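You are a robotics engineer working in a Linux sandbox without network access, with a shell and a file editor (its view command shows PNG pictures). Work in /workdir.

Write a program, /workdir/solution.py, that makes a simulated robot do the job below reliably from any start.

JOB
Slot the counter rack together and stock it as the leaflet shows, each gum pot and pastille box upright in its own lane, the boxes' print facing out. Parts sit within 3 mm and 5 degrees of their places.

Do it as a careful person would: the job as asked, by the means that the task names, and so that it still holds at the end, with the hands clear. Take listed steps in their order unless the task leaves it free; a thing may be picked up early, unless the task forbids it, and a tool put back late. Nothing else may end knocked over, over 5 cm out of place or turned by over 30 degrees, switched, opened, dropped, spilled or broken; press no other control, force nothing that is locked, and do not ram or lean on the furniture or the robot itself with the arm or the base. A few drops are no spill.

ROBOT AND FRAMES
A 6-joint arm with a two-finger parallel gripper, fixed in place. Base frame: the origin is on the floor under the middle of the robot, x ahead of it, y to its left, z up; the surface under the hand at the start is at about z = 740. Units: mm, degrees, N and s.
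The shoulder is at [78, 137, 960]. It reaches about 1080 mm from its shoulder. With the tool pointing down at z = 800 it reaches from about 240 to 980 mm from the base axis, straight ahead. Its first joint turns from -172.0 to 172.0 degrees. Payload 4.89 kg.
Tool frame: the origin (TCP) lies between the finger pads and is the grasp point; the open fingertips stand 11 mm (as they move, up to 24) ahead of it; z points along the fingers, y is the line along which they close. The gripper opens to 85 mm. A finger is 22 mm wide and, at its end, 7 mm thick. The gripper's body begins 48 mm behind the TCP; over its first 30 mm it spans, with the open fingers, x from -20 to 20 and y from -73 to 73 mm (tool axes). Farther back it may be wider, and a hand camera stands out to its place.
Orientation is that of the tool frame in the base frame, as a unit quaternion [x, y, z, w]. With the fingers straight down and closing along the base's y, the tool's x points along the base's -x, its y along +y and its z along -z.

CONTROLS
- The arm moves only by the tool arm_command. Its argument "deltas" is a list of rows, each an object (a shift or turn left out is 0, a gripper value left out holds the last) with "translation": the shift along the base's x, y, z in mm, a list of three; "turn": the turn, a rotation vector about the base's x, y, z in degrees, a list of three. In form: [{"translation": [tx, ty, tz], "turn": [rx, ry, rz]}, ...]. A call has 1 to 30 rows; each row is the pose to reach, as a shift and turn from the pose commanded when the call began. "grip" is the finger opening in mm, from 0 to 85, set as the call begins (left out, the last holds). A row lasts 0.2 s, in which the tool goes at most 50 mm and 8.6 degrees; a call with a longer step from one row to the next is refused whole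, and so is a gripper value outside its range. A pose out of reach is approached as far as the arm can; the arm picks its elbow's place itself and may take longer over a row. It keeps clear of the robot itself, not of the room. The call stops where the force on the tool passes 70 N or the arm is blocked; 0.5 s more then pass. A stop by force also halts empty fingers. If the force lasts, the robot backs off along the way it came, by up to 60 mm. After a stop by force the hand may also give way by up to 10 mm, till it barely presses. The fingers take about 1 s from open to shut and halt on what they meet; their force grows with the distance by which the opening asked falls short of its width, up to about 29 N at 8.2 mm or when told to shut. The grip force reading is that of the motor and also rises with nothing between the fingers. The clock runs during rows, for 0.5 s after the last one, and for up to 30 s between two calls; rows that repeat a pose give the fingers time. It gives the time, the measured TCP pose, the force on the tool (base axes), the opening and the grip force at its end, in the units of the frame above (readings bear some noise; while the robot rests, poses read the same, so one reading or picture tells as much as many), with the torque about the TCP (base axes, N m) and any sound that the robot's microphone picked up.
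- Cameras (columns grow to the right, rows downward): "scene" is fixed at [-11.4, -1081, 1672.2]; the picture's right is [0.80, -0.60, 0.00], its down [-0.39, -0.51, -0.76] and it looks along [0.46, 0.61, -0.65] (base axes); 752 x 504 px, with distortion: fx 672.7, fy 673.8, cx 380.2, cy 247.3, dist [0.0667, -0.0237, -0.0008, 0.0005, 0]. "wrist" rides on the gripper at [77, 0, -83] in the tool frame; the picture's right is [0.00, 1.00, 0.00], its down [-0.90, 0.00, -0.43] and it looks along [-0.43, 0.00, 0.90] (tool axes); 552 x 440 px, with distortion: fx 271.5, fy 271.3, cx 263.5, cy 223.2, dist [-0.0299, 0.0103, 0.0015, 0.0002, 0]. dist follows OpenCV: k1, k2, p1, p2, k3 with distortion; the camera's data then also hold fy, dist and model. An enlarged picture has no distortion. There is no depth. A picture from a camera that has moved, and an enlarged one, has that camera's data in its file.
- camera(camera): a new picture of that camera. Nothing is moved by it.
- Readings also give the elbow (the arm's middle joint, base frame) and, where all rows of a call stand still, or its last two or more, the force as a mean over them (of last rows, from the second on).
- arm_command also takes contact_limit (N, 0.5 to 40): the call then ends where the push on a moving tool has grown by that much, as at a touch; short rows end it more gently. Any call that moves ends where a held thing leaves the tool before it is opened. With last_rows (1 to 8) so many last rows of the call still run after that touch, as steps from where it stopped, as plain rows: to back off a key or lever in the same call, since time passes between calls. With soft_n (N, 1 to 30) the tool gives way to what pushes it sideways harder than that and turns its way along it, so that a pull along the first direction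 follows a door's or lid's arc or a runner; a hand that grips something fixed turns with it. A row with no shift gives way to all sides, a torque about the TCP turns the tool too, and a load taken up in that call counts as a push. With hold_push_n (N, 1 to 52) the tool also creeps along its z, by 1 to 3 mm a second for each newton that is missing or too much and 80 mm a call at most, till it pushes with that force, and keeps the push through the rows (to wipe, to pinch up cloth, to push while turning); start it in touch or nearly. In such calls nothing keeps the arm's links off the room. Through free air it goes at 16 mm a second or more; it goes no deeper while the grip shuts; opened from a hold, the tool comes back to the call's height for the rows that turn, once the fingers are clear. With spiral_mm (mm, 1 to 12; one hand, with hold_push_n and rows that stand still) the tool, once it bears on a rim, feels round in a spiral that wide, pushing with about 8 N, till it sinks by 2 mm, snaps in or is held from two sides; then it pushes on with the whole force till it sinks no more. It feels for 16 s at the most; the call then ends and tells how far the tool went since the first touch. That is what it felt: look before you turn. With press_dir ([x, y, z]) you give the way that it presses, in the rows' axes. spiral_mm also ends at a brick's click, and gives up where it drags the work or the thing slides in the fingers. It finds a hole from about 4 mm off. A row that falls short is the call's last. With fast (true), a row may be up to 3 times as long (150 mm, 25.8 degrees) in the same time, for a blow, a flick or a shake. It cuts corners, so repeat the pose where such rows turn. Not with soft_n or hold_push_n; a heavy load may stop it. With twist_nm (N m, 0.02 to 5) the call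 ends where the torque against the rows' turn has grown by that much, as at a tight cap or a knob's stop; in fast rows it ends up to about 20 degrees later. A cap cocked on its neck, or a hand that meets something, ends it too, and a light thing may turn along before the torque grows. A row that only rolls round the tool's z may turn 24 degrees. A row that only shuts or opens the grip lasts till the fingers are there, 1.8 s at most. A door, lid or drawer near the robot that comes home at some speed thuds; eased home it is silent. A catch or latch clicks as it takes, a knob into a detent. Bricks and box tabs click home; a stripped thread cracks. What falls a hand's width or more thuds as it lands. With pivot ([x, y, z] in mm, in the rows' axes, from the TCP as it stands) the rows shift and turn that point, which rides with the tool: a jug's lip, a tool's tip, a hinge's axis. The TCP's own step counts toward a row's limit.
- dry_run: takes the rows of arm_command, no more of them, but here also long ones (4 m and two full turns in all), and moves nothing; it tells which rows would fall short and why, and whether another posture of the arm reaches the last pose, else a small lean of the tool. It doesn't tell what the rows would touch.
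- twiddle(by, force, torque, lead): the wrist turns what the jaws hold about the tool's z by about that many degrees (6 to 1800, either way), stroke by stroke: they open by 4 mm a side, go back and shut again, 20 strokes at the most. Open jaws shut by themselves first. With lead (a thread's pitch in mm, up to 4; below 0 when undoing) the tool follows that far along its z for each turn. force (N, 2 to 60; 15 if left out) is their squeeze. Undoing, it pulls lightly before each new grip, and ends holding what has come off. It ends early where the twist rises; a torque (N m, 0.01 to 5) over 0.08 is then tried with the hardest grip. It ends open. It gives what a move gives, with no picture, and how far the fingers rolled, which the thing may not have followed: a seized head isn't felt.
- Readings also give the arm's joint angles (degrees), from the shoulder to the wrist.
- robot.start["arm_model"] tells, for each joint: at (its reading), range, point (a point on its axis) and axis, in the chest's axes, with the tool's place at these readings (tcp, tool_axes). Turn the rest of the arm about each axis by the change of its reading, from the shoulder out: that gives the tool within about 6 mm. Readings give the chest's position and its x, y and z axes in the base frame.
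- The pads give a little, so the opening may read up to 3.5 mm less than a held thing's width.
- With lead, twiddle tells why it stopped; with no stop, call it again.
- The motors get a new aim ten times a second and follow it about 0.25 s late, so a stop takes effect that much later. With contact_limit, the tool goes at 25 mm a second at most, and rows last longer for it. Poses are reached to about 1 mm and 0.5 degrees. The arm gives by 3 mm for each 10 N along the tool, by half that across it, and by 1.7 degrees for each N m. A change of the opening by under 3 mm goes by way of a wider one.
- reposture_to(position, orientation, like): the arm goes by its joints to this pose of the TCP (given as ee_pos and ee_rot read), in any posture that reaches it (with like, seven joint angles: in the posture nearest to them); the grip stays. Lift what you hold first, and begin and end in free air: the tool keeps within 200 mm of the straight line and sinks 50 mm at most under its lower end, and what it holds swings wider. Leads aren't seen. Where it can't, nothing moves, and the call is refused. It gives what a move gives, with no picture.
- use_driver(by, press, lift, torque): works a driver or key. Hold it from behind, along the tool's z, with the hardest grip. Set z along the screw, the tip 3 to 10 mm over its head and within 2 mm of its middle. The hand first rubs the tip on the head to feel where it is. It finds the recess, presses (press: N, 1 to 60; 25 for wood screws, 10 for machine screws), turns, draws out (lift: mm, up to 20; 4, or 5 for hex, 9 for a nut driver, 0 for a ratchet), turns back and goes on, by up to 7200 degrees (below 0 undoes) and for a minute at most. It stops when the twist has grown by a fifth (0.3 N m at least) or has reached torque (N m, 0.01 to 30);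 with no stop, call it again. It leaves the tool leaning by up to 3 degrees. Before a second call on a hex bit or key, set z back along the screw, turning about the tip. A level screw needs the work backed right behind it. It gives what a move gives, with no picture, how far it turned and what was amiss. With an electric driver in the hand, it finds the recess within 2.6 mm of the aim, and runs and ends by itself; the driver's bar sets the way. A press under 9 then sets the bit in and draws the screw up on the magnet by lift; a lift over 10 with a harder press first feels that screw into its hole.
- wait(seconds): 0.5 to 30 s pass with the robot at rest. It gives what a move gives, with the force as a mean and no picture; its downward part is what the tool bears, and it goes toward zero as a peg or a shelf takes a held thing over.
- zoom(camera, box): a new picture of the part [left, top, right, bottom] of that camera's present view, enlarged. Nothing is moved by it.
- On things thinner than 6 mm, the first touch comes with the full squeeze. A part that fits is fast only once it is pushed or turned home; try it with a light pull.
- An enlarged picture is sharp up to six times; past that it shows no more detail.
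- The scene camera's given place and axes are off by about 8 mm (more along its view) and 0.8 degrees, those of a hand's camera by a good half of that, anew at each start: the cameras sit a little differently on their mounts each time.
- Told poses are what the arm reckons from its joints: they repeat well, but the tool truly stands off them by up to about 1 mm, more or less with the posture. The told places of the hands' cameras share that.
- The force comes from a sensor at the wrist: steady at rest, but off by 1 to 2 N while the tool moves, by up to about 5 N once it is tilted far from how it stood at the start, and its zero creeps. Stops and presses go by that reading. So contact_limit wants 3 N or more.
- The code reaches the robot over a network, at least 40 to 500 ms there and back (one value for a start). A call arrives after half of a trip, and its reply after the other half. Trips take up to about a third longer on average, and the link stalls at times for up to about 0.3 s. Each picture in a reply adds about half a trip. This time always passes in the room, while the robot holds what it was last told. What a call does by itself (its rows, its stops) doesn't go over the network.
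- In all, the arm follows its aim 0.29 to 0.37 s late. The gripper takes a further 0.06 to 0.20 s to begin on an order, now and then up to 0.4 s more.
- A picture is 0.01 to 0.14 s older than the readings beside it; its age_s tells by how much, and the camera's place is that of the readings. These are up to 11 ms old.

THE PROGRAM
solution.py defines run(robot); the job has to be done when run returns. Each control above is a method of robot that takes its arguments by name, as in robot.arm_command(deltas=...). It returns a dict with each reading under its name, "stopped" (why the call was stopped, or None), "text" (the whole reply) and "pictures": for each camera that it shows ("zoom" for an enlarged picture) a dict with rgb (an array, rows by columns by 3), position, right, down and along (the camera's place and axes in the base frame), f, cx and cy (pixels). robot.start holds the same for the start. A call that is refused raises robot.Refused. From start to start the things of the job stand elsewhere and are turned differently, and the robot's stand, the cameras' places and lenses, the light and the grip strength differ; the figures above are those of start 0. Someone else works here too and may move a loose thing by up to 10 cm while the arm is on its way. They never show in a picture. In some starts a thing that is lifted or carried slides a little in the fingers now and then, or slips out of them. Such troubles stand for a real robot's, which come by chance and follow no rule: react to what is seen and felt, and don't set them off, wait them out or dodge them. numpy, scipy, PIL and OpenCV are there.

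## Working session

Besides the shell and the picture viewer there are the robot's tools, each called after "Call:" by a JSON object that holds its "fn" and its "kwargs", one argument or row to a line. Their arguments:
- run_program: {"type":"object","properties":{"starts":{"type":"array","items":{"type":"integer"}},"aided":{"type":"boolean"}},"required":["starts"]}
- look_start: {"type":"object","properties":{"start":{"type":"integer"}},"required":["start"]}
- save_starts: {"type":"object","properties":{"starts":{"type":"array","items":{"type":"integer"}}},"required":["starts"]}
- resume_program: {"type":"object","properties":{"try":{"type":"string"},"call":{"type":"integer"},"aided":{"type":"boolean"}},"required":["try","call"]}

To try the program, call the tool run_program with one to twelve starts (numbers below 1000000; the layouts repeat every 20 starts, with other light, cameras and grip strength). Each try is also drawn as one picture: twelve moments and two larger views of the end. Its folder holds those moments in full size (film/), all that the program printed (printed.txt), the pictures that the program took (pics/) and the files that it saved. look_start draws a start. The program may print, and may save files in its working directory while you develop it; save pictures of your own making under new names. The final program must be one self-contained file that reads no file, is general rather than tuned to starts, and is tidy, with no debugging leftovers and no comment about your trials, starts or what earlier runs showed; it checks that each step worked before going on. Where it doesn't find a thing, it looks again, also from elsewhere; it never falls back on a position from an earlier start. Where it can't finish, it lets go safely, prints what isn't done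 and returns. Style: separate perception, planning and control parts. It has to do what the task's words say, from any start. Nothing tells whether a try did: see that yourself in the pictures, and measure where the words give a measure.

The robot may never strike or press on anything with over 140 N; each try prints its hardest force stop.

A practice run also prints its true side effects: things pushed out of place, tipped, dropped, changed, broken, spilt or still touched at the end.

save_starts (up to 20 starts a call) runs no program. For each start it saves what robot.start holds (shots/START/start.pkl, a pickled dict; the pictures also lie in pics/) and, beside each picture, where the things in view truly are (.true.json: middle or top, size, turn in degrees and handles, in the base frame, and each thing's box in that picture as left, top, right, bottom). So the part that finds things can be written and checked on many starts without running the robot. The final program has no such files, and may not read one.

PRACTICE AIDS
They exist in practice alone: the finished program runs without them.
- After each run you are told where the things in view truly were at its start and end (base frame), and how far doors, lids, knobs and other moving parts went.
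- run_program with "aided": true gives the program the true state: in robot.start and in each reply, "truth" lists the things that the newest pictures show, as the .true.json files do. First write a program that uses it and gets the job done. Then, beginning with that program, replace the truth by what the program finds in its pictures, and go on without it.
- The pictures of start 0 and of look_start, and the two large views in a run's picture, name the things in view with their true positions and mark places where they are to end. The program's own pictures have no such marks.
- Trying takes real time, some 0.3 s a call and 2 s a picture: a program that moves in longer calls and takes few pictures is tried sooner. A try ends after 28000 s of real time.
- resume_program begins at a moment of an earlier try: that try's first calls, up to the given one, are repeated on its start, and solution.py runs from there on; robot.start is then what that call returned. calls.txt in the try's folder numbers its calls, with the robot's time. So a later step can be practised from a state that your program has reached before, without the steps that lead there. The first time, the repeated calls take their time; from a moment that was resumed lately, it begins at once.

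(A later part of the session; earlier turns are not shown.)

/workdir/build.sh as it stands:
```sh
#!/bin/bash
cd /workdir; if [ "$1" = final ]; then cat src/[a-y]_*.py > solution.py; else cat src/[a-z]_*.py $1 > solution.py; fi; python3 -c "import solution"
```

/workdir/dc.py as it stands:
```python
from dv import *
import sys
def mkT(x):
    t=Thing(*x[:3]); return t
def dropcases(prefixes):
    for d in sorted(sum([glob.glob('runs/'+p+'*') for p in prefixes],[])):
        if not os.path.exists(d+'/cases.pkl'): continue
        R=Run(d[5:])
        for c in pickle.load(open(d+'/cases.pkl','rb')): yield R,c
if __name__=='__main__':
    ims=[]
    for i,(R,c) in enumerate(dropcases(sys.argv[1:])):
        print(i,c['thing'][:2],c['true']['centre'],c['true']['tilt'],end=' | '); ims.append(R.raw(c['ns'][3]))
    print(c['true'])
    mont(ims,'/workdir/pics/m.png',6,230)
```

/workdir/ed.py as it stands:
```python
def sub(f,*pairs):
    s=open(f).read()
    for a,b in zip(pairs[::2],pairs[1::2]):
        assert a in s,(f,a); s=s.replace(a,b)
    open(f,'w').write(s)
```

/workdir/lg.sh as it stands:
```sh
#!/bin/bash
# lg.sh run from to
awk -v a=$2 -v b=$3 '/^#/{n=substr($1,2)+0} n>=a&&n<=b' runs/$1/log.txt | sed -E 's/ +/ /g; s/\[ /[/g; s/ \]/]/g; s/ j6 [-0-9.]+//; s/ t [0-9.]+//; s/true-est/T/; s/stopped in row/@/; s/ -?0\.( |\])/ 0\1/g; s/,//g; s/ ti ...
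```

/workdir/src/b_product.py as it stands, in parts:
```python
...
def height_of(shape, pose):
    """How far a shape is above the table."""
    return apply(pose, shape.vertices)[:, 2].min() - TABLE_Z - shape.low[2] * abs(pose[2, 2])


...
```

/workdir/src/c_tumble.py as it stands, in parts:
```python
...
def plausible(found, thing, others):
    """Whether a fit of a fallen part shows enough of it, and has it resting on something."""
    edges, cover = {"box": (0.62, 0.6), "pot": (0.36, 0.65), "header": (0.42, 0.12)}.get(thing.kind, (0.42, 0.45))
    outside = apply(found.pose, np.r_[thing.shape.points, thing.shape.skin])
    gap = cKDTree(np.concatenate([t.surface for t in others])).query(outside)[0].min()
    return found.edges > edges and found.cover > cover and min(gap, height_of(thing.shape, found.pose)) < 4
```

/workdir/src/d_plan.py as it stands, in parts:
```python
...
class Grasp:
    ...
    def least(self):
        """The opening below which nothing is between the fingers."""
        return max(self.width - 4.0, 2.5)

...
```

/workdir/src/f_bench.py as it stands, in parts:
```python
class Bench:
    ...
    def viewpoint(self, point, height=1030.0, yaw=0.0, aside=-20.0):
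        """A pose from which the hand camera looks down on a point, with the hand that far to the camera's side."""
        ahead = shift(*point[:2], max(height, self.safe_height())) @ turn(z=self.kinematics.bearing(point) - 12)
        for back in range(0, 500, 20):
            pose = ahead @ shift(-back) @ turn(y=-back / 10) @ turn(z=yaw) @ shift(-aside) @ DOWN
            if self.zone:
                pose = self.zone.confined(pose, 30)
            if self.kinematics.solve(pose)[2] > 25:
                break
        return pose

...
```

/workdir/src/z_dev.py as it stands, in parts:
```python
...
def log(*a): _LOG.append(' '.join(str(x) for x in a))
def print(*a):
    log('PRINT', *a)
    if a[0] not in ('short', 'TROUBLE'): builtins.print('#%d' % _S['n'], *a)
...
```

```bash
cd /workdir && ./lg.sh 029_start103 70 86 | cut -c1-330
```

```text
#70 arm 6 [592.2 115.2 877.6] F [0.4 -0.1 0.0] w 10.0 0.0 
>> push
#71 arm 9 {'grip': 1.0} [647.4 28.4 932.7] F [0.1 0.1 0.9] w 0.0 18.0 
#72 zoom wrist [0 0 552 440]
 fit57 refit wood panel stand [0.22 -0.17 0 -0.02 -0.06 -0.01] e0.81 c0.87 T [0.9 0.9 0.1] yaw 0.1
 fit58 refit wood panel stand [0.22 -0.17 0 -0.02 -0.06 -0.01] e0.81 c0.87 T [0.9 0.9 0.1] yaw 0.1
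 fit59 follow white divider [-0.24 -0.62 0 -0. 0 0.29] e0.80 c0.91 T [0.7 0.8 1.] yaw -0.1 tilt 67/67.8
 fit60 follow red box [0.14 0 -0. 0 -0. -0.22] e0.92 c0.90 T [0.7 -0.3 0] yaw 0.5
 fit61 follow green pot [0.5 -0.07 0 0. 0 0.2] e0.71 c0.83 T [0.4 1.4 -0.2] yaw 42.2
 = refresh False
#73 arm 30 {'cont': 4} [647.2 28.2 791.3] F [0.5 0.0 0.5] w 0.0 18.4 
#74 arm 5 {'cont': 4} [647.3 28.2 772.1] F [0.4 -0.1 0.6] w 0.0 17.8 
#75 arm 30 {'cont': 4} [504.0 28.4 772.8] F [0.4 -0.7 0.4] w 0.0 17.8 
#76 arm 15 {'cont': 4} [434.5 28.0 772.6] F [0.1 -0.4 0.2] w 0.0 17.7 
#77 arm 6 [437.9 27.8 832.2] F [0.2 -0.2 0.2] w 0.0 17.5 
>> find white divider
#78 arm 11 {'grip': 85.0} [368.5 26.0 1079.7] F [0.1 -0.6 0.0] w 85.2 0.0 
#79 zoom wrist [0 0 552 440]
#80 zoom scene [0 0 752 504]
#81 arm 13 {'grip': 85.0} [346.7 72.8 975.2] F [0.3 -0.5 0.3] w 85.2 0.0 
#82 zoom wrist [169 111 354 288]
#83 arm 20 {'grip': 85.0} [259.5 48.5 974.5] F [1.1 -1.1 0.3] w 85.2 0.0 out of reach approached as far as the arm can: row 6 (row 6: the arm would me
PRINT TROUBLE find the arm was stopped on its way
>> find white divider
#84 arm 11 {'grip': 85.0} [368.6 25.6 1081.0] F [0.3 -0.5 0.0] w 85.2 0.1 
#85 zoom wrist [0 0 552 440]
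#86 zoom scene [0 0 752 504]
```

```bash
cd /workdir && cat src/z_dev.py && python3 - <<'E'
import pickle
L=pickle.load(open('runs/029_start103/log.pkl','rb'))
print(type(L), L.keys() if isinstance(L,dict) else len(L))
E
sed -n 80,88p runs/029_start103/calls.txt | cut -c1-600
```

```text
# ---- dev logging
import sys, pickle, traceback, time, builtins, zlib
np.set_printoptions(suppress=True, precision=2, linewidth=220)
_LOG = []; _PICS = []; _FITS = []; _S = {'n': 0, 'truth': None}
def log(*a): _LOG.append(' '.join(str(x) for x in a))
def print(*a):
    log('PRINT', *a)
    if a[0] not in ('short', 'TROUBLE'): builtins.print('#%d' % _S['n'], *a)
class _Robot:
    def __init__(s, r): s.r = r; s.start = r.start; s.Refused = r.Refused; s.seen = {}
    def __getattr__(s, name):
        def call(**kw):
            r = getattr(s.r, name)(**kw); _S['n'] += 1
            if name == 'zoom':
                p = dict(r['pictures']['zoom']); r['pictures']['zoom']['n'] = _S['n']; log('#%d zoom' % _S['n'], kw['camera'], kw['box'])
            else:
                extra = [l for l in r['text'].split('\n') if l.split(':')[0] not in ('clock', 'ee_pos', 'ee_rot', 'ft_force', 'ft_torque', 'grip_width', 'finger_force', 'joint angles', 'elbow', 'chest position', 'chest axes', "joints allow a turn about the tool's z of", 'stops so far')]
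                log('#%d' % _S['n'], name[:3], len(kw.get('deltas', ())), {k[:4]: round(v, 1) if np.isscalar(v) else v for k, v in kw.items() if k != 'deltas'} or '', 't', r['clock'], r['ee_pos'], 'F', r['ft_force'], 'w', r['grip_width'], r['finger_force'], 'j6', r['joint angles'][-1], '; '.join(e.replace('the force on the tool changed by as much as was asked', 'TOUCH').split('; the commanded')[0][:150] for e in extra))
            if 'truth' in r: _S['truth'] = r['truth']
            return r
        return call
_NAMES = {'base': 'rack base', 'divider': 'lane divider', 'side panel': 'side panel', 'rail': 'price rail', 'header': 'header board', 'box': 'pastille box', 'pot': 'gum pot', 'panel stand': 'grooved stand', 'rail stand': 'grooved stand'}
def _terr(thing, pose):
    c = apply(pose, thing.shape.middle); ts = [t for t in _S['truth'] or () if t['name'] == _NAMES[thing.kind]]
    if not ts: return ''
    t = min(ts, key=lambda t: np.linalg.norm(c - t['centre']))
    return 'true-est %s yaw %.1f tilt %s/%.1f' % (np.round(pose[:3, :3].T @ (t['centre'] - c), 1), wrap(4 * (t['yaw'] - yaw_of(pose))) / 4, t['tilt'], tilt_of(pose))
_vinit = View.__init__
def _vi(self, picture, white, correction, hand=()):
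    _vinit(self, picture, white, correction, hand); self.n = picture.get('n', 0)
    _PICS.append(dict(n=self.n, picture={k: v for k, v in picture.items() if k != 'rgb'}, white=white, correction=correction, hand=np.float32(hand), truth=_S['truth'], tool=_S['arm'].pose, opening=_S['arm'].opening))
View.__init__ = _vi
_ainit = Arm.__init__
def _ai(self, robot): _ainit(self, robot); _S['arm'] = self
Arm.__init__ = _ai
_fit = fit; _search = search
def _snap(t): return (t.kind, t.colour, t.pose, [(p.kind, p.colour, p.local) for p in t.load])
def fit(views, thing, pose, spread, others=(), frame=None, **kw):
    f = _fit(views, thing, pose, spread, others, frame, **kw); view = views[0]
    if not _S.get('quiet'):
        F = pose if frame is None else frame
        _FITS.append(dict(n=view.n, ns=[v.n for v in views], thing=_snap(thing), pose=pose, spread=spread, others=[_snap(t) for t in others], frame=frame, kw=kw, result=f.pose))
        log('    fit%d' % (len(_FITS) - 1), sys._getframe(1).f_code.co_name, thing.name, as_six(inverse(F) @ f.pose @ inverse(pose) @ F), 'e%.2f c%.2f' % (f.edges, f.cover), _terr(thing, f.pose))
    return f
def search(view, thing, rests, others=(), *a, **kw):
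    q = _S.get('quiet'); _S['quiet'] = True; f = _search(view, thing, rests, others, *a, **kw); _S['quiet'] = q
    _FITS.append(dict(n=view.n, thing=_snap(thing), pose=f.pose, others=[_snap(t) for t in others], result=f.pose))
    if f.edges: log('    search%d' % (len(_FITS) - 1), thing.name, f.pose[:3, 3].round(), 'e%.2f c%.2f' % (f.edges, f.cover), _terr(thing, f.pose))
    return f
def _wrap(owner, name, quiet=False, show=None):
    if not (hasattr(owner, name) if owner else name in globals()): return
    g = getattr(owner, name) if owner else globals()[name]
    def w(*a, **kw):
        if not show: log('>>', name, *[x.thing.name if isinstance(x, Move) else x.name for x in a if isinstance(x, (Thing, Move))][:1])
        q = _S.get('quiet'); _S['quiet'] = quiet or q
        try: r = g(*a, **kw)
        except Trouble as e:
            if not getattr(e, 'told', 0): e.told = 1; print('TROUBLE', name, e)
            raise
        finally: _S['quiet'] = q
        if show: log('  =', name, show(r))
        return r
    setattr(owner, name, w) if owner else globals().__setitem__(name, w)
_wrap(Bench, 'calibrate', True); _wrap(Bench, 'find'); _wrap(Bench, 'inspect'); _wrap(None, 'tumbled_fit', True, show=lambda f: (f.pose[:3, 3], round(tilt_of(f.pose)), 'e%.2f c%.2f' % (f.edges, f.cover))); _wrap(None, 'resemblance', show=lambda r: round(r, 2)); _wrap(Bench, 'refresh', show=lambda r: r and 'NOTE moved')
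for _n in [n for n in vars(Handler) if n[0] != '_' and n not in ('tool_for', 'release', 'carry_out', 'lift', 'approach') and callable(vars(Handler)[n])]: _wrap(Handler, _n)
_wrap(None, 'mount_correction', show=lambda r: (as_six(r[0]), r[1][:3, 3], round(r[2], 2)))
_co = Handler.carry_out
def _carry(self, m):
    log('  = MOVE', m.thing.name, 'tilt %.0f>%.0f' % (tilt_of(m.source), tilt_of(m.target)), m.holder and m.holder.kind, 'lean %.0f>%.0f w%.0f' % (180 - tilt_of(m.source @ m.grasp.tool), 180 - tilt_of(m.target @ m.grasp.tool), m.grasp.width), m.thing.centre.round(), m.target[:3, 3].round()); _co(self, m)
Handler.carry_out = _carry
_run = run
def run(robot):
    t0 = time.process_time()
    try: _run(_Robot(robot))
    except Exception: log(traceback.format_exc()); print(traceback.format_exc()[-100:])
    finally:
        log('cpu', time.process_time() - t0)
        open('log.txt', 'w').write('\n'.join(_LOG) + '\n'); pickle.dump(dict(pics=_PICS, fits=_FITS), open('log.pkl', 'wb'))
<class 'dict'> dict_keys(['pics', 'fits'])
80 197.6 s zoom
81 201.1 s arm_command
82 201.2 s zoom
83 203.2 s arm_command
84 206.2 s arm_command
85 206.3 s zoom
86 206.6 s zoom
87 209.9 s arm_command
88 210.0 s zoom
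```

```bash
cd /workdir && cat src/d_plan.py
```

```text
GRIP_WIDTHS = {"box": 46.0, "pot": 37.6}
# Where a part can be pinched: x and z in its frame, the axis along which the fingers close, and its width there.
HOLDS = {
    "box": [(0, z, axis, width) for z in (40, 60, 20) for axis, width in ((0, 46), (1, 32))] + [(0, 40, 2, 80)],
    "pot": [(0, z, 1, 40.2) for z in (32, 16, 42)] + [(0, 35, 2, 70)],
    "divider": [(1, 48, 1, 5), (-30, 28, 1, 5), (40, 55, 1, 5), (0, 10, 1, 5), (-62, 20, 1, 5), (63, 40, 1, 5),
                (15, 30.5, 2, 61), (38, 30.5, 2, 61), (-44, 18, 2, 36), (-61, 18, 2, 36)],
    "side panel": [(10, 55, 1, 5), (-35, 30, 1, 5), (45, 85, 1, 5), (0, 10, 1, 5), (-62, 20, 1, 5), (63, 40, 1, 5),
                   (-7, 37, 2, 74), (-44, 22, 2, 44), (-61, 22, 2, 44)],
    "rail": [(0, 25.5, 1, 5), (0, 14, 1, 5), (-70, 20, 1, 5), (70, 20, 1, 5),
             (0, 14, 2, 28), (-60, 14, 2, 28), (60, 14, 2, 28)],
    "header": [(0, 115, 1, 5), (0, 30, 1, 5), (-80, 100, 1, 5), (80, 100, 1, 5)],
}


def leaflet_steps():
    """Kind, colour and place in the rack of every part, in the leaflet's order."""
    across = turn(z=90)
    return ([("divider", "white", shift(x, 0, SLOT_FLOOR) @ across) for x in SLOT_XS[1:3]]
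            + [("side panel", "teal", shift(x, 0, SLOT_FLOOR) @ across) for x in SLOT_XS[::3]]
            + [("rail", "yellow", shift(0, MIDDLE_NOTCH, HIGH_TIER)), ("rail", "yellow", shift(0, FRONT_NOTCH, LOW_TIER)),
               ("header", "teal", shift(0, BACK_NOTCH, HIGH_TIER))]
            + [("box", c, shift(x, 27.5, HIGH_TIER)) for c, x in (("purple", 65), ("red", 0), ("orange", -65))]
            + [("pot", c, shift(x, -27.8, LOW_TIER)) for c, x in (("blue", 65), ("green", 0), ("pink", -65))])


@dataclass
class Grasp:
    """The tool's pose in a thing's frame, the thing's width there, and how much the grasp is disliked."""
    tool: np.ndarray
    width: float
    cost: float = 0.0
    at_end: bool = False
    edgewise: bool = False

    @property
    def opening(self):
        return self.width + 4.5

    @property
    def least(self):
        """The opening below which nothing is between the fingers."""
        return max(self.width - 4.0, 2.5)

    @property
    def closing(self):
        """The opening to ask for: a gentle squeeze, except on a plate."""
        return self.width - (8.0 if self.edgewise else 5.0)


def pinch(point, yaw, pitch, width, at_end=False):
    """The grasp that has a point of the thing between the pads, 9 mm from their ends."""
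    tool = shift(*point) @ turn(z=yaw) @ turn(y=-pitch) @ DOWN @ shift(z=9 - fingertip(width))
    return Grasp(tool, width, abs(pitch) / 5, at_end)


def top_grasps(kind):
    width = GRIP_WIDTHS.get(kind, 5.0)
    if kind == "pot":
        return [pinch((0, 0, 61), 0, pitch, width) for pitch in (0, 10, 20, 25, 30, 35, 40, 50)]
    if kind == "box":
        return [pinch((0, -2, 69), yaw, pitch, width) for yaw in (90, -90) for pitch in (0, 10, -10, 20, -20, 30, 40)]
    point = {"divider": (1, 0, 50.5), "side panel": (8, 0, 48), "rail": (0, 0, 21.5), "header": (0, 0, 98)}[kind]
    return [pinch(point, yaw, pitch, width) for yaw in (0, 180) for pitch in (0, 10, 20, 30)]


def end_grasps():
    """Slanting grasps at the end of a rail, for where the header board leaves no room above it."""
    return [pinch((inset - 112, 0, 15), 0, pitch, 5.0, True) for inset, pitch in ((1, 30), (3, 35), (5, 40), (7, 45))]


def free_grasps(kind, pose):
    """Grasps from whichever side is up, for a part that lies any way."""
    grasps, up = [], pose[2, :3]
    for number, (x, z, axis, width) in enumerate(HOLDS[kind]):
        closing, point, edgewise = np.eye(3)[axis], np.array([x, 0.0, z]), axis == 2 and kind not in STOCK
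        if edgewise or (kind, axis) == ("pot", 1):
            closing = unit(np.cross(up, (1, 0, 0) if edgewise else (1e-3, 0, 1)))
        if abs(closing @ up) > 0.75 or (edgewise and abs(closing[2]) < 0.6):
            continue
        down = unit((closing @ up) * closing - up)
        if edgewise:
            point, width = point + down * width / 2 * abs(up[2]), np.abs(closing) @ (0, 5, width)
        for side, pitch in product((1, -1), (0, 20, -20, 38, -38, 45, -45, 52, -52)):
            tool = shift(*point)
            tool[:3, :3] = np.c_[np.cross(side * closing, down), side * closing, down] @ turn(y=pitch)[:3, :3]
            if edgewise:
                # From edge to edge of a flat plate, only the lowest corners of the fingertips reach beside it.
                tool = tool @ shift(11 * np.sign(pitch), 0, -fingertip(width))
                grasps += [Grasp(shift(*depth * down) @ tool, width, number / 2 + 12 / depth, edgewise=True)
                           for depth in (2.1, 7)]
            else:
                grasps.append(Grasp(tool @ shift(z=8 - fingertip(width)), width, 1 + number / 2))
    return grasps


def raised(tool, height):
    """The tool's pose at some height above a grasp, in the plane of the pads."""
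    way = (0, 0, 1) - tool[2, 1] * tool[:3, 1]
    return shift(*height * way / way[2]) @ tool


class Zone:
    """The part of the room that is known to be free: over the things as they first stood, and up to the robot."""

    def __init__(self, points, shoulder):
        self.table = cv2.convexHull(np.float32(points[:, :2]))
        self.air = cv2.convexHull(np.float32(np.r_[points, [shoulder]][:, :2]))

    def excess(self, point, hull=None):
        """How far a point lies outside."""
        return -cv2.pointPolygonTest(self.air if hull is None else hull, tuple(point[:2]), True)

    def confined(self, pose, margin):
        """The pose shifted toward the middle till it lies no more than a margin outside."""
        while self.excess(pose[:3, 3]) > margin:
            pose = shift(*10 * unit(self.air.mean((0, 1)) - pose[:2, 3])) @ pose
        return pose


class Obstacles:
    """Distances from the hand and the wrist to the things on the table."""

    def __init__(self, things, kinematics, zone):
        points = np.concatenate([[[0, 0, 0]]] + [t.surface for t in things])
        self.points = points[np.unique(np.int32(points / 3), axis=0, return_index=True)[1]]
        self.kinematics, self.zone = kinematics, zone

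    def distances(self, points):
        """The level distance from each point to the nearest obstacle."""
        return cKDTree(self.points[:, :2]).query(points[:, :2])[0]

    def clearance(self, tool, opening):
        """The least gap while the hand comes down to a pose."""
        blocks = np.array(finger_blocks(opening) + HOUSING_BLOCKS, float)
        middles, halves = blocks.mean(2), np.ptp(blocks, axis=2) / 2
        gaps = [30.0, (apply(tool, middles)[:, 2] - halves @ np.abs(tool[2, :3])).min() - TABLE_Z + 1]
        points = apply(inverse(tool), self.points)
        way = np.arange(0, 130, 8)[:, None] * (inverse(tool) @ raised(tool, 1))[:3, 3]
        for middle, half in zip(middles, halves):
            near = points[np.all(np.abs(points - middle - way[-1] / 2) < half + np.abs(way[-1]) / 2 + 7, axis=1)]
            if len(near):
                gaps.append((np.abs(near - middle - way[:, None]) - half).max(2).min())
            if min(gaps) < 0:
                return min(gaps)
        joints = self.kinematics.wrist_joints(tool)
        for centre in np.r_[joints, (joints[1:] + joints[:-1]) / 2]:
            gaps += [np.linalg.norm(self.points - centre, axis=1).min() - 70, centre[2] - 70 - TABLE_Z]
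        return min(gaps)

    def cost(self, tool, opening):
        """How awkward it is to bring the hand down to a pose; infinite where it cannot be done."""
        kinematics, lean = self.kinematics, 180 - tilt_of(tool)
        if lean > 56 or self.zone.excess(apply(tool, (0, 0, -250))) > max(self.zone.excess(tool[:3, 3]), 0) + 45:
            return np.inf
        if not (kinematics.reaches(tool) and kinematics.reaches(raised(tool, 45))):
            return np.inf
        gap = self.clearance(tool, opening)
        if gap < 0.5:
            return np.inf
        return max(0.0, 6 - gap) ** 2 / 5 + abs(kinematics.solve(tool)[1]) / 150 + (lean / 30) ** 2 + 8 * abs(tool[2, 1])


@dataclass
class Move:
    """One grasp that takes a thing to a place in a holder or, with no holder, on the table.

    The thing's poses at the source and at the place are each turned by one of its symmetries to suit the arm.
    """
    thing: Thing
    grasp: Grasp
    source: np.ndarray
    holder: Thing
    place: np.ndarray

    @property
    def target(self):
        return self.holder.pose @ self.place if self.holder else self.place


@dataclass
class Push:
    """A level stroke of the shut fingers that slides a fallen thing along the table."""
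    thing: Thing
    tool: np.ndarray
    way: np.ndarray


class Planner:
    """Works out the moves for one part, with the other things as they stand now.

    Misses are poses of the tool at which a grasp has failed.
    """

    def __init__(self, thing, others, kinematics, zone, misses=()):
        self.thing, self.others, self.kinematics, self.zone, self.misses = thing, others, kinematics, zone, misses
        self.base = next(t for t in others if t.kind == "base")
        self.stands = [t for t in others if t.kind.endswith("stand")]
        self.obstacles = Obstacles(others, kinematics, zone)

    def moves(self, place):
        """Moves that bring the part to its place in the rack, then those that prepare for that, best first."""
        thing, kind = self.thing, self.thing.kind
        standing = tilt_of(thing.pose) < 15
        if standing and tilt_of(thing.pose) > 0.1 and not thing.holder and kind not in STOCK:
            yield from self.transfers(top_grasps(kind), self.grooves(self.stands))
        if standing:
            yield from self.transfers(top_grasps(kind), [(self.base, self.base.pose @ place)])
        if kind == "rail" and standing and thing.holder in self.stands:
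            yield from self.transfers(end_grasps(), self.grooves([thing.holder]))
        else:
            yield from self.stock_turns() if kind in STOCK else self.plate_turns()
        if standing:
            yield from chain(self.clearances(), () if thing.holder else self.pushes())
        elif free_grasps(kind, thing.pose):
            yield from chain(self.pushes(), self.clearances())

    def stock_turns(self):
        """Moves to an empty place: upright, or else lying with its top toward the robot, or else away from it."""
        kind, tilt = self.thing.kind, tilt_of(self.thing.pose)
        grasps = free_grasps(kind, self.thing.pose) + (top_grasps(kind) if tilt < 45 else [])
        for lengthwise, (pitch, yaws) in product((False, True), ((0, [0]), (-90, [0, 30, -30]), (90, [30, -30]))):
            rests = [turn(z=yaw) @ turn(y=pitch) @ turn(z=roll) for yaw in yaws for roll in ([0, 90] if kind == "box" else [0])]
            yield from self.transfers([g for g in grasps if (g.width > 60) == lengthwise], self.table_places(rests))

    def plate_turns(self):
        """Moves that stand a fallen plate upright, or first on its end, or else lay it where there is room."""
        def stances(pitches):
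            yield from (place for pitch in pitches for place in self.grooves(self.stands, pitch))
            if kind in UPRIGHTS or not pitches[0]:
                yield from self.table_places([turn(z=yaw) @ turn(y=pitches[0]) for yaw in (135, -135, 45, -45)])

        kind = self.thing.kind
        grasps, upright = free_grasps(kind, self.thing.pose), list(stances([0]))
        yield from self.transfers(grasps, upright)
        for move in self.transfers(grasps, stances([90, -90])):
            if any(self.transfers(free_grasps(kind, move.target), upright, move.target)):
                yield move
        rests = [turn(z=yaw) @ turn(x=roll) for yaw in (0, 180) for roll in (90, -90)]
        yield from self.transfers(grasps, self.table_places(rests))

    def pushes(self):
        """Strokes that slide a hemmed-in part toward the open, those that gain the most room first."""
        thing, obstacles, options = self.thing, self.obstacles, []
        points = apply(thing.pose, thing.shape.skin)
        footprint, around = cKDTree(points[:, :2]), cKDTree(obstacles.points[:, :2])

        def clashes(way):
            gaps, nearest = footprint.query((obstacles.points - way)[:, :2], distance_upper_bound=1.5)
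            return np.sum(obstacles.points[gaps < np.inf, 2] > points[nearest[gaps < np.inf], 2] + 6)

        def room(way):
            return np.minimum(around.query((points[::8] + way)[:, :2])[0], 50).mean()

        alleys = [yaw_of(t.pose) + angle for t in (self.base, *self.stands) for angle in range(0, 360, 90)]
        for heading in [*alleys, *range(0, 360, 15)]:
            frame = shift(*thing.centre[:2]) @ turn(z=heading)
            for length in range(20, 261, 20):
                way = length * frame[:3, 0]
                if clashes(way) > clashes(0) + 8 or self.zone.excess(thing.centre + way, self.zone.table) > 50:
                    break
                options.append((room(way) - room(0) - length / 25, frame, length))
        itself = Obstacles([thing], self.kinematics, self.zone)
        options = sorted((option for option in options if option[0] > 2), key=lambda option: -option[0])
        for (_, frame, length), yaw, level in product(options, (90, -90, 0, 180), (-4, 1.5)):
            ahead = apply(inverse(frame), points)
            ahead = ahead[np.abs(ahead[:, 1]) < 11]
            rear = ahead[ahead[:, 0] < ahead[:, 0].min() + 8].min(0)
            tool = frame @ shift(rear[0] - 20, 0, rear[2] + level + fingertip(0)) @ turn(z=yaw) @ DOWN
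            if itself.clearance(tool, 0) > 1 and all(
                    obstacles.cost(shift(*step * frame[:3, 0]) @ tool, 0) < np.inf for step in range(0, length + 21, 20)):
                yield Push(thing, tool, (length + 12) * frame[:3, 0])

    def clearances(self):
        """Moves that take a standing neighbour out of the way."""
        thing = self.thing
        near = Obstacles([thing], self.kinematics, self.zone)
        gaps = {t: near.distances(t.surface).min() for t in self.others
                if t.kind in HOLDS and t.holder is not self.base and tilt_of(t.pose) < 15}
        for other in sorted((t for t in gaps if gaps[t] < 50), key=lambda t: gaps[t] - t.shape.high[2] / 4):
            planner = Planner(other, [thing] + [t for t in self.others if t is not other], self.kinematics, self.zone)
            grooves = [] if other.kind in STOCK else planner.grooves(self.stands)
            places = chain(grooves, planner.table_places([turn(z=yaw) for yaw in (0, 90)]))
            yield from (move for move in planner.transfers(top_grasps(other.kind) + free_grasps(other.kind, other.pose), places)
                        if near.distances(apply(move.target, other.shape.points)).min() > gaps[other] + 25)

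    def transfers(self, grasps, targets, source=None):
        """For each (holder, pose) target that one grasp can serve, the best such move."""
        thing = self.thing
        source = thing.pose if source is None else source
        turns = [turn(z=angle) for angle in SYMMETRIES.get(thing.kind, (0,))]

        def best_turn(pose, grasp):
            cost, pose = min(((self.obstacles.cost(pose @ t @ grasp.tool, grasp.opening), pose @ t) for t in turns),
                             key=lambda option: option[0])
            if cost < np.inf:
                itself = Obstacles([Thing(thing.kind, thing.colour, pose)], self.kinematics, self.zone)
                cost += 0 if itself.clearance(pose @ grasp.tool, grasp.opening + 4) > 0 else np.inf
                cost += 3 * sum(all(np.less(gap_between(pose @ grasp.tool, miss), 6)) for miss in self.misses)
            return cost, pose

        takes = [(grasp, *best_turn(source, grasp)) for grasp in grasps]
        takes = sorted(((grasp.cost + cost, grasp, pose) for grasp, cost, pose in takes), key=lambda take: take[0])
        for holder, target in targets:
            best, least = None, np.inf
            for take, grasp, pose in takes:
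                if take >= least:
                    break
                put, turned = best_turn(target, grasp)
                if take + put < least:
                    best = Move(thing, grasp, pose, holder, inverse(holder.pose) @ turned if holder else turned)
                    least = take + put
            if best:
                yield best

    def grooves(self, stands, pitch=0):
        """Places in the stands where the plate can stand, upright or pitched onto an end, roomiest first."""
        plate, places = self.thing, []
        rest = resting(plate.shape, turn(y=pitch))
        yaws = (0,) if plate.kind in SYMMETRIES else (0, 180)
        for stand in stands:
            around = Obstacles([t for t in self.others if t is not stand], self.kinematics, self.zone)
            for y, x, yaw in product(groove_offsets(stand), (0, -20, 20), yaws):
                pose = stand.pose @ shift(x, y, GROOVE_FLOOR) @ turn(z=yaw) @ rest
                room = around.distances(apply(pose, plate.shape.points)).min()
                if room > 8 and (pitch or any(around.clearance(pose @ g.tool, g.opening) > 2
                                              for g in top_grasps(plate.kind) if not g.cost)):
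                    places.append((abs(x) - min(room, 50), stand, pose))
        return [place[1:] for place in sorted(places, key=lambda p: p[0])]

    def table_places(self, rests):
        """Empty places on the table that a leaning hand can get at, best first. The rests face away from the robot."""
        thing, kinematics = self.thing, self.kinematics
        spots = np.mgrid[-500:501:30, -700:701:30, 0:1].reshape(3, -1).T + self.base.pose[:3, 3]
        room = self.obstacles.distances(spots) - np.ptp(thing.shape.vertices, axis=0).max() / 2
        order = np.argsort(np.linalg.norm(spots - thing.centre, axis=1) - 5 * np.minimum(room, 70))
        frames = (shift(*spot[:2], TABLE_Z) @ turn(z=kinematics.bearing(spot)) for spot in spots[order[room[order] > 15]]
                  if self.zone.excess(spot, self.zone.table) < 10)
        usable = (frame for frame in frames
                  if all(self.obstacles.cost(frame @ shift(z=35) @ turn(y=-lean) @ DOWN, 60) < np.inf for lean in (0, 45)))
        return ((None, frame @ resting(thing.shape, rest)) for frame in islice(usable, 16) for rest in rests)
```

```bash
cd /workdir && grep -h "out of reach" runs/0{2,1}*/log.txt | cut -c1-330 | sort | uniq | head -20; grep -n "^#8[1-3] " runs/029_start103/log.txt | cut -c1-400; python3 - <<'E'
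import pickle, numpy as np
s=pickle.load(open('shots/103/start.pkl','rb'))
m=s['arm_model']
for k,v in m.items(): print(k, np.round(v,2).tolist())
print(s['chest position'], s['chest axes'])
E
```

```text
#101 arm 20 {'grip': 85.0} t 230.5 [260.6, 48.3, 974.8] F [0.7, -0.8, 0.6] w 85.2 0.0 j6 25.0 out of reach, approached as far as the arm can: row 6 (row 6: the arm would meet the robot's body; short by 5.0 mm and 1.0 degrees)
#107 arm 20 {'grip': 85.0} t 239.7 [259.5, 48.6, 974.9] F [1.4, -1.2, 0.5] w 85.2 0.0 j6 25.4 out of reach, approached as far as the arm can: row 6 (row 6: the arm would meet the robot's body; short by 5.0 mm and 1.0 degrees)
#113 arm 20 {'grip': 85.0} t 248.8 [259.4, 48.1, 975.0] F [0.9, -1.0, 0.5] w 85.2 0.0 j6 23.7 out of reach, approached as far as the arm can: row 6 (row 6: the arm would meet the robot's body; short by 4.0 mm and 1.0 degrees)
#119 arm 20 {'grip': 85.0} t 258.0 [259.9, 48.4, 975.2] F [0.6, -1.1, 0.2] w 85.2 0.1 j6 25.1 out of reach, approached as far as the arm can: row 6 (row 6: the arm would meet the robot's body; short by 5.0 mm and 1.0 degrees)
#125 arm 20 {'grip': 85.0} t 267.2 [260.6, 48.4, 974.5] F [1.1, -0.7, 0.2] w 85.2 0.0 j6 24.8 out of reach, approached as far as the arm can: row 6 (row 6: the arm would meet the robot's body; short by 5.0 mm and 1.0 degrees)
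#131 arm 20 {'grip': 85.0} t 275.9 [260.1, 49.0, 974.8] F [0.3, -0.7, 0.8] w 85.2 0.1 j6 25.5 out of reach, approached as far as the arm can: row 6 (row 6: the arm would meet the robot's body; short by 5.0 mm and 1.0 degrees)
#137 arm 20 {'grip': 85.0} t 285.3 [259.0, 47.4, 974.2] F [-0.1, -0.6, 0.1] w 85.2 0.0 j6 23.7 out of reach, approached as far as the arm can: row 6 (row 6: the arm would meet the robot's body; short by 4.0 mm and 1.0 degrees)
#143 arm 19 {'grip': 85.0} t 294.3 [259.8, 48.5, 975.4] F [0.2, -1.0, 0.4] w 85.2 0.1 j6 24.9 out of reach, approached as far as the arm can: row 6 (row 6: the arm would meet the robot's body; short by 10.0 mm and 3.0 degrees)
#149 arm 19 {'grip': 85.0} t 303.3 [259.3, 48.3, 974.5] F [0.6, -1.4, 0.5] w 85.2 0.1 j6 24.3 out of reach, approached as far as the arm can: row 6 (row 6: the arm would meet the robot's body; short by 10.0 mm and 3.0 degrees)
#155 arm 20 {'grip': 85.0} t 312.3 [259.0, 47.9, 974.9] F [0.8, -1.0, -0.1] w 85.2 0.1 j6 24.0 out of reach, approached as far as the arm can: row 6 (row 6: the arm would meet the robot's body; short by 4.0 mm and 1.0 degrees)
#161 arm 20 {'grip': 85.0} t 321.5 [258.3, 48.3, 974.9] F [0.4, -1.5, 0.3] w 85.2 0.1 j6 24.0 out of reach, approached as far as the arm can: row 6 (row 6: the arm would meet the robot's body; short by 4.0 mm and 1.0 degrees)
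#167 arm 19 {'grip': 85.0} t 330.3 [259.8, 48.0, 974.6] F [0.4, -1.6, 0.4] w 85.2 0.0 j6 24.1 out of reach, approached as far as the arm can: row 6 (row 6: the arm would meet the robot's body; short by 10.0 mm and 3.0 degrees)
#173 arm 20 {'grip': 85.0} t 339.4 [259.8, 48.4, 974.7] F [0.5, -1.5, 0.1] w 85.2 0.0 j6 25.9 out of reach, approached as far as the arm can: row 6 (row 6: the arm would meet the robot's body; short by 5.0 mm and 1.0 degrees)
#179 arm 20 {'grip': 85.0} t 348.4 [259.8, 48.3, 974.8] F [0.4, -1.0, 0.3] w 85.2 0.1 j6 24.4 out of reach, approached as far as the arm can: row 6 (row 6: the arm would meet the robot's body; short by 5.0 mm and 1.0 degrees)
#185 arm 20 {'grip': 85.0} t 357.8 [259.0, 48.0, 975.3] F [0.6, -1.1, 0.6] w 85.2 0.0 j6 25.1 out of reach, approached as far as the arm can: row 6 (row 6: the arm would meet the robot's body; short by 4.0 mm and 1.0 degrees)
#191 arm 20 {'grip': 85.0} t 366.8 [260.1, 48.2, 975.3] F [0.5, -1.2, 0.3] w 85.2 0.2 j6 25.2 out of reach, approached as far as the arm can: row 6 (row 6: the arm would meet the robot's body; short by 5.0 mm and 1.0 degrees)
#197 arm 20 {'grip': 85.0} t 375.9 [260.6, 48.6, 974.4] F [1.2, -1.1, 0.0] w 85.2 0.0 j6 24.7 out of reach, approached as far as the arm can: row 6 (row 6: the arm would meet the robot's body; short by 5.0 mm and 1.0 degrees)
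#203 arm 20 {'grip': 85.0} t 384.9 [260.0, 48.4, 975.3] F [0.8, -0.9, 0.4] w 85.2 0.0 j6 25.2 out of reach, approached as far as the arm can: row 6 (row 6: the arm would meet the robot's body; short by 5.0 mm and 1.0 degrees)
#209 arm 20 {'grip': 85.0} t 394.2 [259.8, 48.0, 974.9] F [0.0, -1.2, 0.0] w 85.2 0.1 j6 25.3 out of reach, approached as far as the arm can: row 6 (row 6: the arm would meet the robot's body; short by 5.0 mm and 1.0 degrees)
#215 arm 20 {'grip': 85.0} t 403.4 [260.3, 48.7, 975.0] F [0.8, -0.7, -0.1] w 85.2 0.1 j6 25.1 out of reach, approached as far as the arm can: row 6 (row 6: the arm would meet the robot's body; short by 5.0 mm and 1.0 degrees)
163:#81 arm 13 {'grip': 85.0} t 201.1 [346.7, 72.8, 975.2] F [0.3, -0.5, 0.3] w 85.2 0.0 j6 73.6 
164:#82 zoom wrist [169, 111, 354, 288]
165:#83 arm 20 {'grip': 85.0} t 203.2 [259.5, 48.5, 974.5] F [1.1, -1.1, 0.3] w 85.2 0.0 j6 24.2 out of reach, approached as far as the arm can: row 6 (row 6: the arm would meet the robot's body; short by 4.0 mm and 1.0 degrees)
at [17.01, -5.92, 0.0, 117.17, 111.24, 90.01, 17.0]
range [[-170.0, 170.0], [-95.0, 112.0], [0.0, 0.0], [2.0, 164.0], [-66.0, 273.0], [-170.0, 170.0], [-175.0, 175.0]]
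point [[60.0, 0.0, 0.0], [19.6, 132.0, 0.0], [19.6, 132.0, 0.0], [16.0, -6.1, 422.7], [365.4, 100.7, 280.7], [328.2, 222.2, 280.7], [423.8, 251.4, 180.6]]
axis [[0.0, 0.0, 1.0], [-0.29, 0.96, 0.0], [0.0, 0.0, 0.0], [-0.29, 0.96, 0.0], [0.29, -0.96, 0.0], [-0.96, -0.29, 0.0], [-0.0, -0.0, -1.0]]Traceback (most recent call last):
  File "<stdin>", line 4, in <module>
    return _wrapfunc(a, 'round', decimals=decimals, out=out)
    return _wrapit(obj, method, *args, **kwds)
    result = getattr(arr, method)(*args, **kwds)
numpy._core._exceptions._UFuncOutputCastingError: Cannot cast ufunc 'multiply' output from dtype('float64') to dtype('bool') with casting rule 'same_kind'
```

View /workdir/start0/pics/000_scene.png

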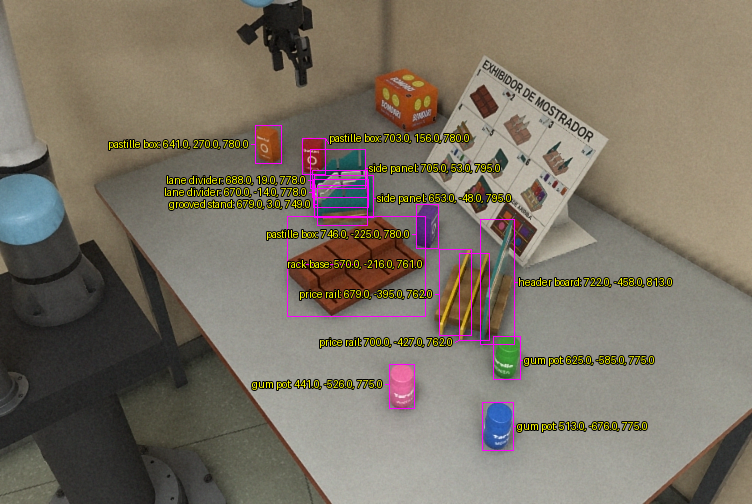

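```bash
cd /workdir && python3 - <<'E'
from ed import sub
sub('src/f_bench.py', "        for back in range(0, 500, 20):\n", "        for back in sorted(range(-200, 500, 20), key=abs):\n")
sub('src/c_tumble.py', '''    edges, cover = {"box": (0.62, 0.6), "pot": (0.36, 0.65), "header": (0.42, 0.12)}.get(thing.kind, (0.42, 0.45))
''', '''    least = {"box": (0.62, 0.6), "pot": (0.36, 0.65), "header": (0.42, 0.12), "divider": (0.58, 0.25)}
    edges, cover = least.get(thing.kind, (0.5, 0.45))
''', '''    return found.edges > edges and found.cover > cover and min(gap, height_of(thing.shape, found.pose)) < 4
''', '''    height = height_of(thing.shape, found.pose)
    return found.edges > edges and found.cover > cover and height > -4 and min(gap, height) < 4
''')
E
cat t11.py; grep -h "tumbled_fit" runs/02[6-9]*/log.txt | awk '{print}' | head -80
```

```text
from dc import *
from multiprocessing import Pool
C=list(dropcases(['020','021']))
def one(i):
    R,c=C[i]
    t=mkT(c['thing']); o=[mkT(x) for x in c['others']]; vs=[R.view(n) for n in c['ns'][2:]]
    t.pose=shift(*(np.r_[c['true']['centre'][:2],760]+(8,-8,0)-t.shape.middle)); t0=time.process_time()
    f=tumbled_fit(vs[:3],vs[3],t,o); p=f.pose
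    return f.pose,' '.join(map(str,[i,t.kind,'%.0fs'%(time.process_time()-t0),(apply(p,t.shape.middle)-c['true']['centre']).round(1).tolist(),c['true']['tilt'],round(tilt_of(p)),'e%.2f c%.2f'%(f.edges,f.cover),'' if plausible(f,t,o) else 'IMPLAUSIBLE']))
if __name__=='__main__':
    I=[int(a) for a in sys.argv[1:]] or [i for i in range(len(C)) if i!=3]
    with Pool(2) as p: out=p.map(one,I,1)
    print('\n'.join(o[1] for o in out))
    if not sys.argv[1:]: pickle.dump(dict(zip(I,[o[0] for o in out])),open('t11.pkl','wb'))
  = tumbled_fit (array([ 715.67, -237.72,  755.84]), 90, 'e0.96 c0.84')
  = tumbled_fit (array([574.34, 105.09, 756.04]), 91, 'e0.90 c0.85')
  = tumbled_fit (array([683.92, 235.77, 768.85]), 90, 'e0.56 c0.70')
  = tumbled_fit (array([684.12, 235.69, 768.26]), 89, 'e0.56 c0.70')
  = tumbled_fit (array([683.38, 234.92, 769.99]), 90, 'e0.50 c0.67')
  = tumbled_fit (array([682.05, 232.94, 769.86]), 90, 'e0.51 c0.67')
  = tumbled_fit (array([684.32, 237.17, 762.85]), 90, 'e0.88 c0.91')
  = tumbled_fit (array([ 502.9 , -442.11,  740.85]), 1, 'e0.82 c0.88')
  = tumbled_fit (array([ 591.16, -316.16,  760.97]), 90, 'e0.42 c0.79')
  = tumbled_fit (array([ 441.64, -440.78,  760.03]), 89, 'e0.66 c0.89')
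  = tumbled_fit (array([739.19, 205.26, 762.87]), 90, 'e0.86 c0.89')
  = tumbled_fit (array([1068.65,   65.46,  819.3 ]), 167, 'e0.05 c0.01')
  = tumbled_fit (array([960.2 , -19.76, 794.  ]), 18, 'e0.34 c0.18')
  = tumbled_fit (array([960.84, -40.69, 787.9 ]), 27, 'e0.25 c0.19')
  = tumbled_fit (array([1118.46,   80.71,  771.76]), 52, 'e0.15 c0.02')
  = tumbled_fit (array([928.72, -34.33, 886.28]), 157, 'e0.48 c0.16')
  = tumbled_fit (array([ 904.64, -150.19,  863.72]), 171, 'e0.16 c0.12')
  = tumbled_fit (array([1016.61,  217.73,  759.38]), 2, 'e0.32 c0.61')
  = tumbled_fit (array([1090.26,  -83.58,  791.28]), 46, 'e0.31 c0.18')
  = tumbled_fit (array([ 887.95, -238.11,  782.51]), 91, 'e0.33 c0.12')
  = tumbled_fit (array([ 859.88, -252.04,  883.83]), 163, 'e0.27 c0.15')
  = tumbled_fit (array([547.05,  63.  , 763.19]), 77, 'e0.13 c0.09')
  = tumbled_fit (array([1161.94,  -30.93,  825.92]), 91, 'e0.10 c0.04')
  = tumbled_fit (array([1105.87, -273.18,  817.35]), 133, 'e0.39 c0.30')
  = tumbled_fit (array([ 661.27, -106.71,  774.37]), 71, 'e0.31 c0.31')
  = tumbled_fit (array([696.01, -15.53, 781.01]), 90, 'e0.95 c0.97')
  = tumbled_fit (array([1034.32, -116.55,  813.55]), 133, 'e0.17 c0.38')
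  = tumbled_fit (array([1028.59,  -95.8 ,  883.16]), 139, 'e0.44 c0.73')
  = tumbled_fit (array([ 428.13, -444.72,  759.79]), 89, 'e0.62 c0.91')
  = tumbled_fit (array([ 446.7 , -453.69,  758.09]), 86, 'e0.66 c0.89')
  = tumbled_fit (array([ 674.49, -407.43,  740.75]), 1, 'e0.82 c0.76')
  = tumbled_fit (array([ 521.43, -370.12,  761.23]), 90, 'e0.67 c0.88')
  = tumbled_fit (array([ 569.89, -425.2 ,  760.47]), 89, 'e0.74 c0.89')
  = tumbled_fit (array([1049.83,  -73.59,  827.56]), 140, 'e0.21 c0.39')
  = tumbled_fit (array([1085.31, -219.93,  821.54]), 37, 'e0.37 c0.36')
  = tumbled_fit (array([936.39, -43.53, 846.95]), 148, 'e0.26 c0.15')
  = tumbled_fit (array([1064.05,  100.02,  843.54]), 150, 'e0.09 c0.01')
  = tumbled_fit (array([ 875.49, -328.72,  780.94]), 94, 'e0.24 c0.10')
  = tumbled_fit (array([ 902.25, -149.78,  782.36]), 2, 'e0.15 c0.11')
  = tumbled_fit (array([939.28,  -4.61, 908.65]), 157, 'e0.46 c0.30')
  = tumbled_fit (array([ 883.1 , -242.51,  805.56]), 26, 'e0.22 c0.11')
  = tumbled_fit (array([1156.75, -132.55,  763.2 ]), 41, 'e0.25 c0.32')
  = tumbled_fit (array([1164.02, -294.44,  756.52]), 45, 'e0.13 c0.31')
  = tumbled_fit (array([542.14,  -5.58, 742.97]), 70, 'e0.77 c0.85')
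  = tumbled_fit (array([596.38,  75.8 , 747.79]), 6, 'e0.80 c0.79')
  = tumbled_fit (array([575.64,  -2.19, 747.14]), 69, 'e0.76 c0.98')
  = tumbled_fit (array([ 439.33, -252.54,  766.29]), 96, 'e0.86 c0.79')
  = tumbled_fit (array([ 537.36, -383.07,  865.4 ]), 90, 'e0.82 c0.81')
  = tumbled_fit (array([614.28, -22.24, 740.12]), 0, 'e0.86 c0.66')
  = tumbled_fit (array([644.35,  -6.03, 742.78]), 90, 'e0.90 c0.98')
  = tumbled_fit (array([ 750.48, -334.14,  760.52]), 89, 'e0.82 c0.82')
  = tumbled_fit (array([663.9 ,  69.04, 864.91]), 90, 'e0.83 c0.81')
  = tumbled_fit (array([569.11,  76.58, 757.65]), 0, 'e0.84 c0.89')
  = tumbled_fit (array([564.76,  48.3 , 757.89]), 0, 'e0.75 c0.81')
  = tumbled_fit (array([ 486.74, -335.43,  759.96]), 88, 'e0.89 c0.84')
  = tumbled_fit (array([622.31,  56.59, 748.11]), 0, 'e0.90 c0.78')
  = tumbled_fit (array([627.54, 133.95, 755.49]), 36, 'e0.78 c0.89')
  = tumbled_fit (array([599.16, 135.81, 741.05]), 3, 'e0.28 c0.57')
  = tumbled_fit (array([627.41, 134.43, 748.53]), 6, 'e0.86 c0.86')
  = tumbled_fit (array([839.69, -91.11, 740.34]), 0, 'e0.90 c0.81')
  = tumbled_fit (array([ 738.61, -301.26,  741.21]), 41, 'e0.98 c0.88')
  = tumbled_fit (array([561.49,  11.36, 727.61]), 40, 'e0.56 c0.96')
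  = tumbled_fit (array([563.1 ,   0.18, 742.64]), 68, 'e0.82 c0.89')
  = tumbled_fit (array([608.68, -39.2 , 740.35]), 0, 'e0.89 c0.81')
  = tumbled_fit (array([647.15, -12.39, 742.79]), 90, 'e0.89 c0.98')
  = tumbled_fit (array([705.58, -17.3 , 742.4 ]), 90, 'e0.90 c0.98')
  = tumbled_fit (array([ 554.1 , -287.99,  743.  ]), 90, 'e0.91 c0.98')
  = tumbled_fit (array([674.68,  57.98, 813.49]), 90, 'e0.83 c0.85')
  = tumbled_fit (array([ 706.22, -305.28,  760.91]), 89, 'e0.80 c0.82')
  = tumbled_fit (array([614.12, 121.92, 868.3 ]), 90, 'e0.72 c0.80')
  = tumbled_fit (array([ 504.54, -187.64,  739.54]), 0, 'e0.82 c0.42')
  = tumbled_fit (array([431.65, -87.62, 779.64]), 12, 'e0.32 c0.62')
  = tumbled_fit (array([ 727.83, -377.5 ,  892.66]), 96, 'e0.32 c0.51')
  = tumbled_fit (array([ 776.65, -560.76,  820.54]), 109, 'e0.49 c0.94')
  = tumbled_fit (array([ 788.3 , -478.8 ,  846.28]), 117, 'e0.30 c0.74')
  = tumbled_fit (array([ 751.04, -516.1 ,  795.61]), 25, 'e0.24 c0.94')
  = tumbled_fit (array([ 929.4 , -604.59,  865.73]), 101, 'e0.69 c0.85')
  = tumbled_fit (array([ 504.43, -187.55,  739.95]), 0, 'e0.82 c0.41')
  = tumbled_fit (array([ 225.54, -585.95,  863.21]), 114, 'e0.62 c0.99')
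  = tumbled_fit (array([ 872.57, -190.39,  786.08]), 94, 'e0.36 c0.90')
```

```bash
cd /workdir && cat ev.sh last.sh lg.sh; cat drops.py pick2.py; ls runs | tail -12; ls runs/029_start105
```

```text
#!/bin/bash
# ev.sh run : events only
awk '/^#/{n=$1} /MOVE|TROUBLE|tumbled|resemblance|>> find|>> push|NOTE|heard|left the tool|Error|stopped in/{ if ($0 !~ /TOUCH/) print n, $0}' runs/$1/log.txt | sed -E 's/ +/ /g; s/\[ /[/g; s/ \]/]/g; s/array//; s/PRINT //; s/\. / /g; s/^(#[0-9]+) #[0-9]+/\1/' | cut -c1-${2:-170}
#!/bin/bash
F='test drop\|resemb\|>> find\|thud\|0>0 base'; for r in $(ls runs | tail -$1); do echo $r; ./ev.sh $r ${3:-100} | grep -v "$F" | head -${2:-30}; done
#!/bin/bash
# lg.sh run from to
awk -v a=$2 -v b=$3 '/^#/{n=substr($1,2)+0} n>=a&&n<=b' runs/$1/log.txt | sed -E 's/ +/ /g; s/\[ /[/g; s/ \]/]/g; s/ j6 [-0-9.]+//; s/ t [0-9.]+//; s/true-est/T/; s/stopped in row/@/; s/ -?0\.( |\])/ 0\1/g; s/,//g; s/ tilt 0.0\.[0-9]//' | cut -c1-${4:-150}
# dev hook: lets chosen parts fall in transit, once each
import random
_DROP = {}
_put = Handler.put
def _dput(self, move):
    b, arm = self.bench, self.arm; k = b.parts.index(move.thing)
    if not _DROP: _DROP['rnd'] = random.Random(int(b.base.centre[0] * 100)); _DROP['todo'] = PICK(_DROP['rnd'])
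    if k in _DROP['todo'] and move.holder is b.base:
        rnd = _DROP['rnd']; _DROP['todo'].remove(k)
        top = b.kinematics.leaned(shift(z=b.safe_height() - arm.aim[2, 3]) @ arm.aim)
        way = (b.base.centre - move.thing.centre) * (1, 1, 0) * rnd.choice([0.0, 0.05, 0.15, 0.3, 0.45, 0.6])
        arm.move(top, shift(*way) @ top @ turn(rnd.uniform(-6, 6), rnd.uniform(-8, 8)))
        log('NOTE test drop'); load, arm.load = arm.load, []; arm.grip(min(85, arm.opening + 20)); arm.load = load
        raise Dropped('test drop')
    _put(self, move)
Handler.put = _dput
_install = install
def install(bench, handler, part, place):
    if bench.parts.index(part) in ONLY:
        try: _install(bench, handler, part, place)
        except Trouble as e: print('GAVE UP', e)
ONLY = (0, 3, 4)
def PICK(rnd): return [0, 3, 4]
025_start23
025_start24
026_start100
026_start108
027_start103
027_start105
028_start103
028_start105
029_start103
029_start105
029_start106
029_start110
calls.txt
film
film.png
log.pkl
log.txt
pics
printed.txt
solution.py
```

```bash
cd /workdir && ./build.sh && timeout 560 python3 t11.py 2>&1 | tail -35 | cut -c1-90
```

```text
0 box 11s [-0.1, 0.3, 0.7] 90 90 e0.93 c0.84 
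1 pot 9s [0.1, -0.2, 1.0] 90 90 e0.66 c0.92 
2 box 10s [-0.1, 0.0, 0.7] 90 90 e0.96 c0.86 
4 box 10s [-0.3, -0.8, 0.7] 90 90 e0.86 c0.95 
5 pot 8s [1.0, -0.3, 1.3] 0 2 e0.85 c0.89 
6 divider 17s [-0.8, -0.7, 0.3] 41 41 e0.79 c0.96 
7 rail 12s [-0.4, -0.6, 0.4] 0 0 e0.91 c0.88 
8 box 10s [0.9, -0.5, 0.5] 90 90 e0.91 c0.82 
9 pot 9s [-0.4, -0.1, 1.6] 90 89 e0.54 c0.91 
10 box 9s [0.4, -0.9, 0.6] 90 90 e0.97 c0.87 
11 box 10s [-0.0, -0.2, 0.3] 90 90 e1.00 c0.90 
12 pot 8s [0.2, -1.1, 1.9] 0 2 e0.81 c0.89 
13 divider 18s [0.0, -0.6, 0.3] 68 68 e0.75 c0.87 
14 rail 12s [0.2, -0.3, 0.5] 104 102 e0.88 c0.78 
15 divider 16s [-1.7, -0.5, 0.5] 0 0 e0.86 c0.56 
16 rail 14s [-1.5, -0.1, 1.1] 90 90 e0.82 c0.82 
17 side panel 22s [-0.9, -0.5, 0.4] 64 64 e0.74 c0.96 
18 header 15s [-0.9, 0.1, 0.7] 77 77 e0.90 c0.69 
19 divider 17s [0.3, 0.5, -0.1] 78 79 e0.92 c0.95 
20 rail 14s [0.2, 0.3, 0.4] 0 0 e0.90 c0.74 
21 side panel 18s [-0.1, 0.6, 0.1] 92 92 e0.85 c0.98 
22 header 22s [0.1, 0.0, 0.3] 0 0 e0.49 c0.19 
23 divider 14s [1.3, 1.0, -0.7] 41 41 e0.91 c0.98 
24 rail 14s [0.7, 0.4, -0.9] 0 0 e0.93 c0.83 
25 side panel 16s [0.6, -0.4, -0.3] 0 0 e0.81 c0.87 
26 header 14s [1.3, -0.2, -0.9] 102 102 e0.86 c0.78 
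27 divider 17s [0.3, -0.4, 1.0] 90 90 e0.94 c0.99 
28 rail 16s [0.5, 0.1, 0.8] 90 91 e0.80 c0.84 
29 side panel 19s [0.9, 0.3, 0.4] 96 96 e0.81 c0.98 
30 header 20s [0.8, 0.1, -0.1] 5 6 e0.77 c0.26 
31 divider 14s [-0.2, 0.6, 0.3] 61 62 e0.92 c0.96 
32 rail 13s [0.0, 0.8, 0.5] 0 0 e0.92 c0.85 
33 header 14s [-0.2, 0.3, 0.1] 103 103 e0.86 c0.75 
```

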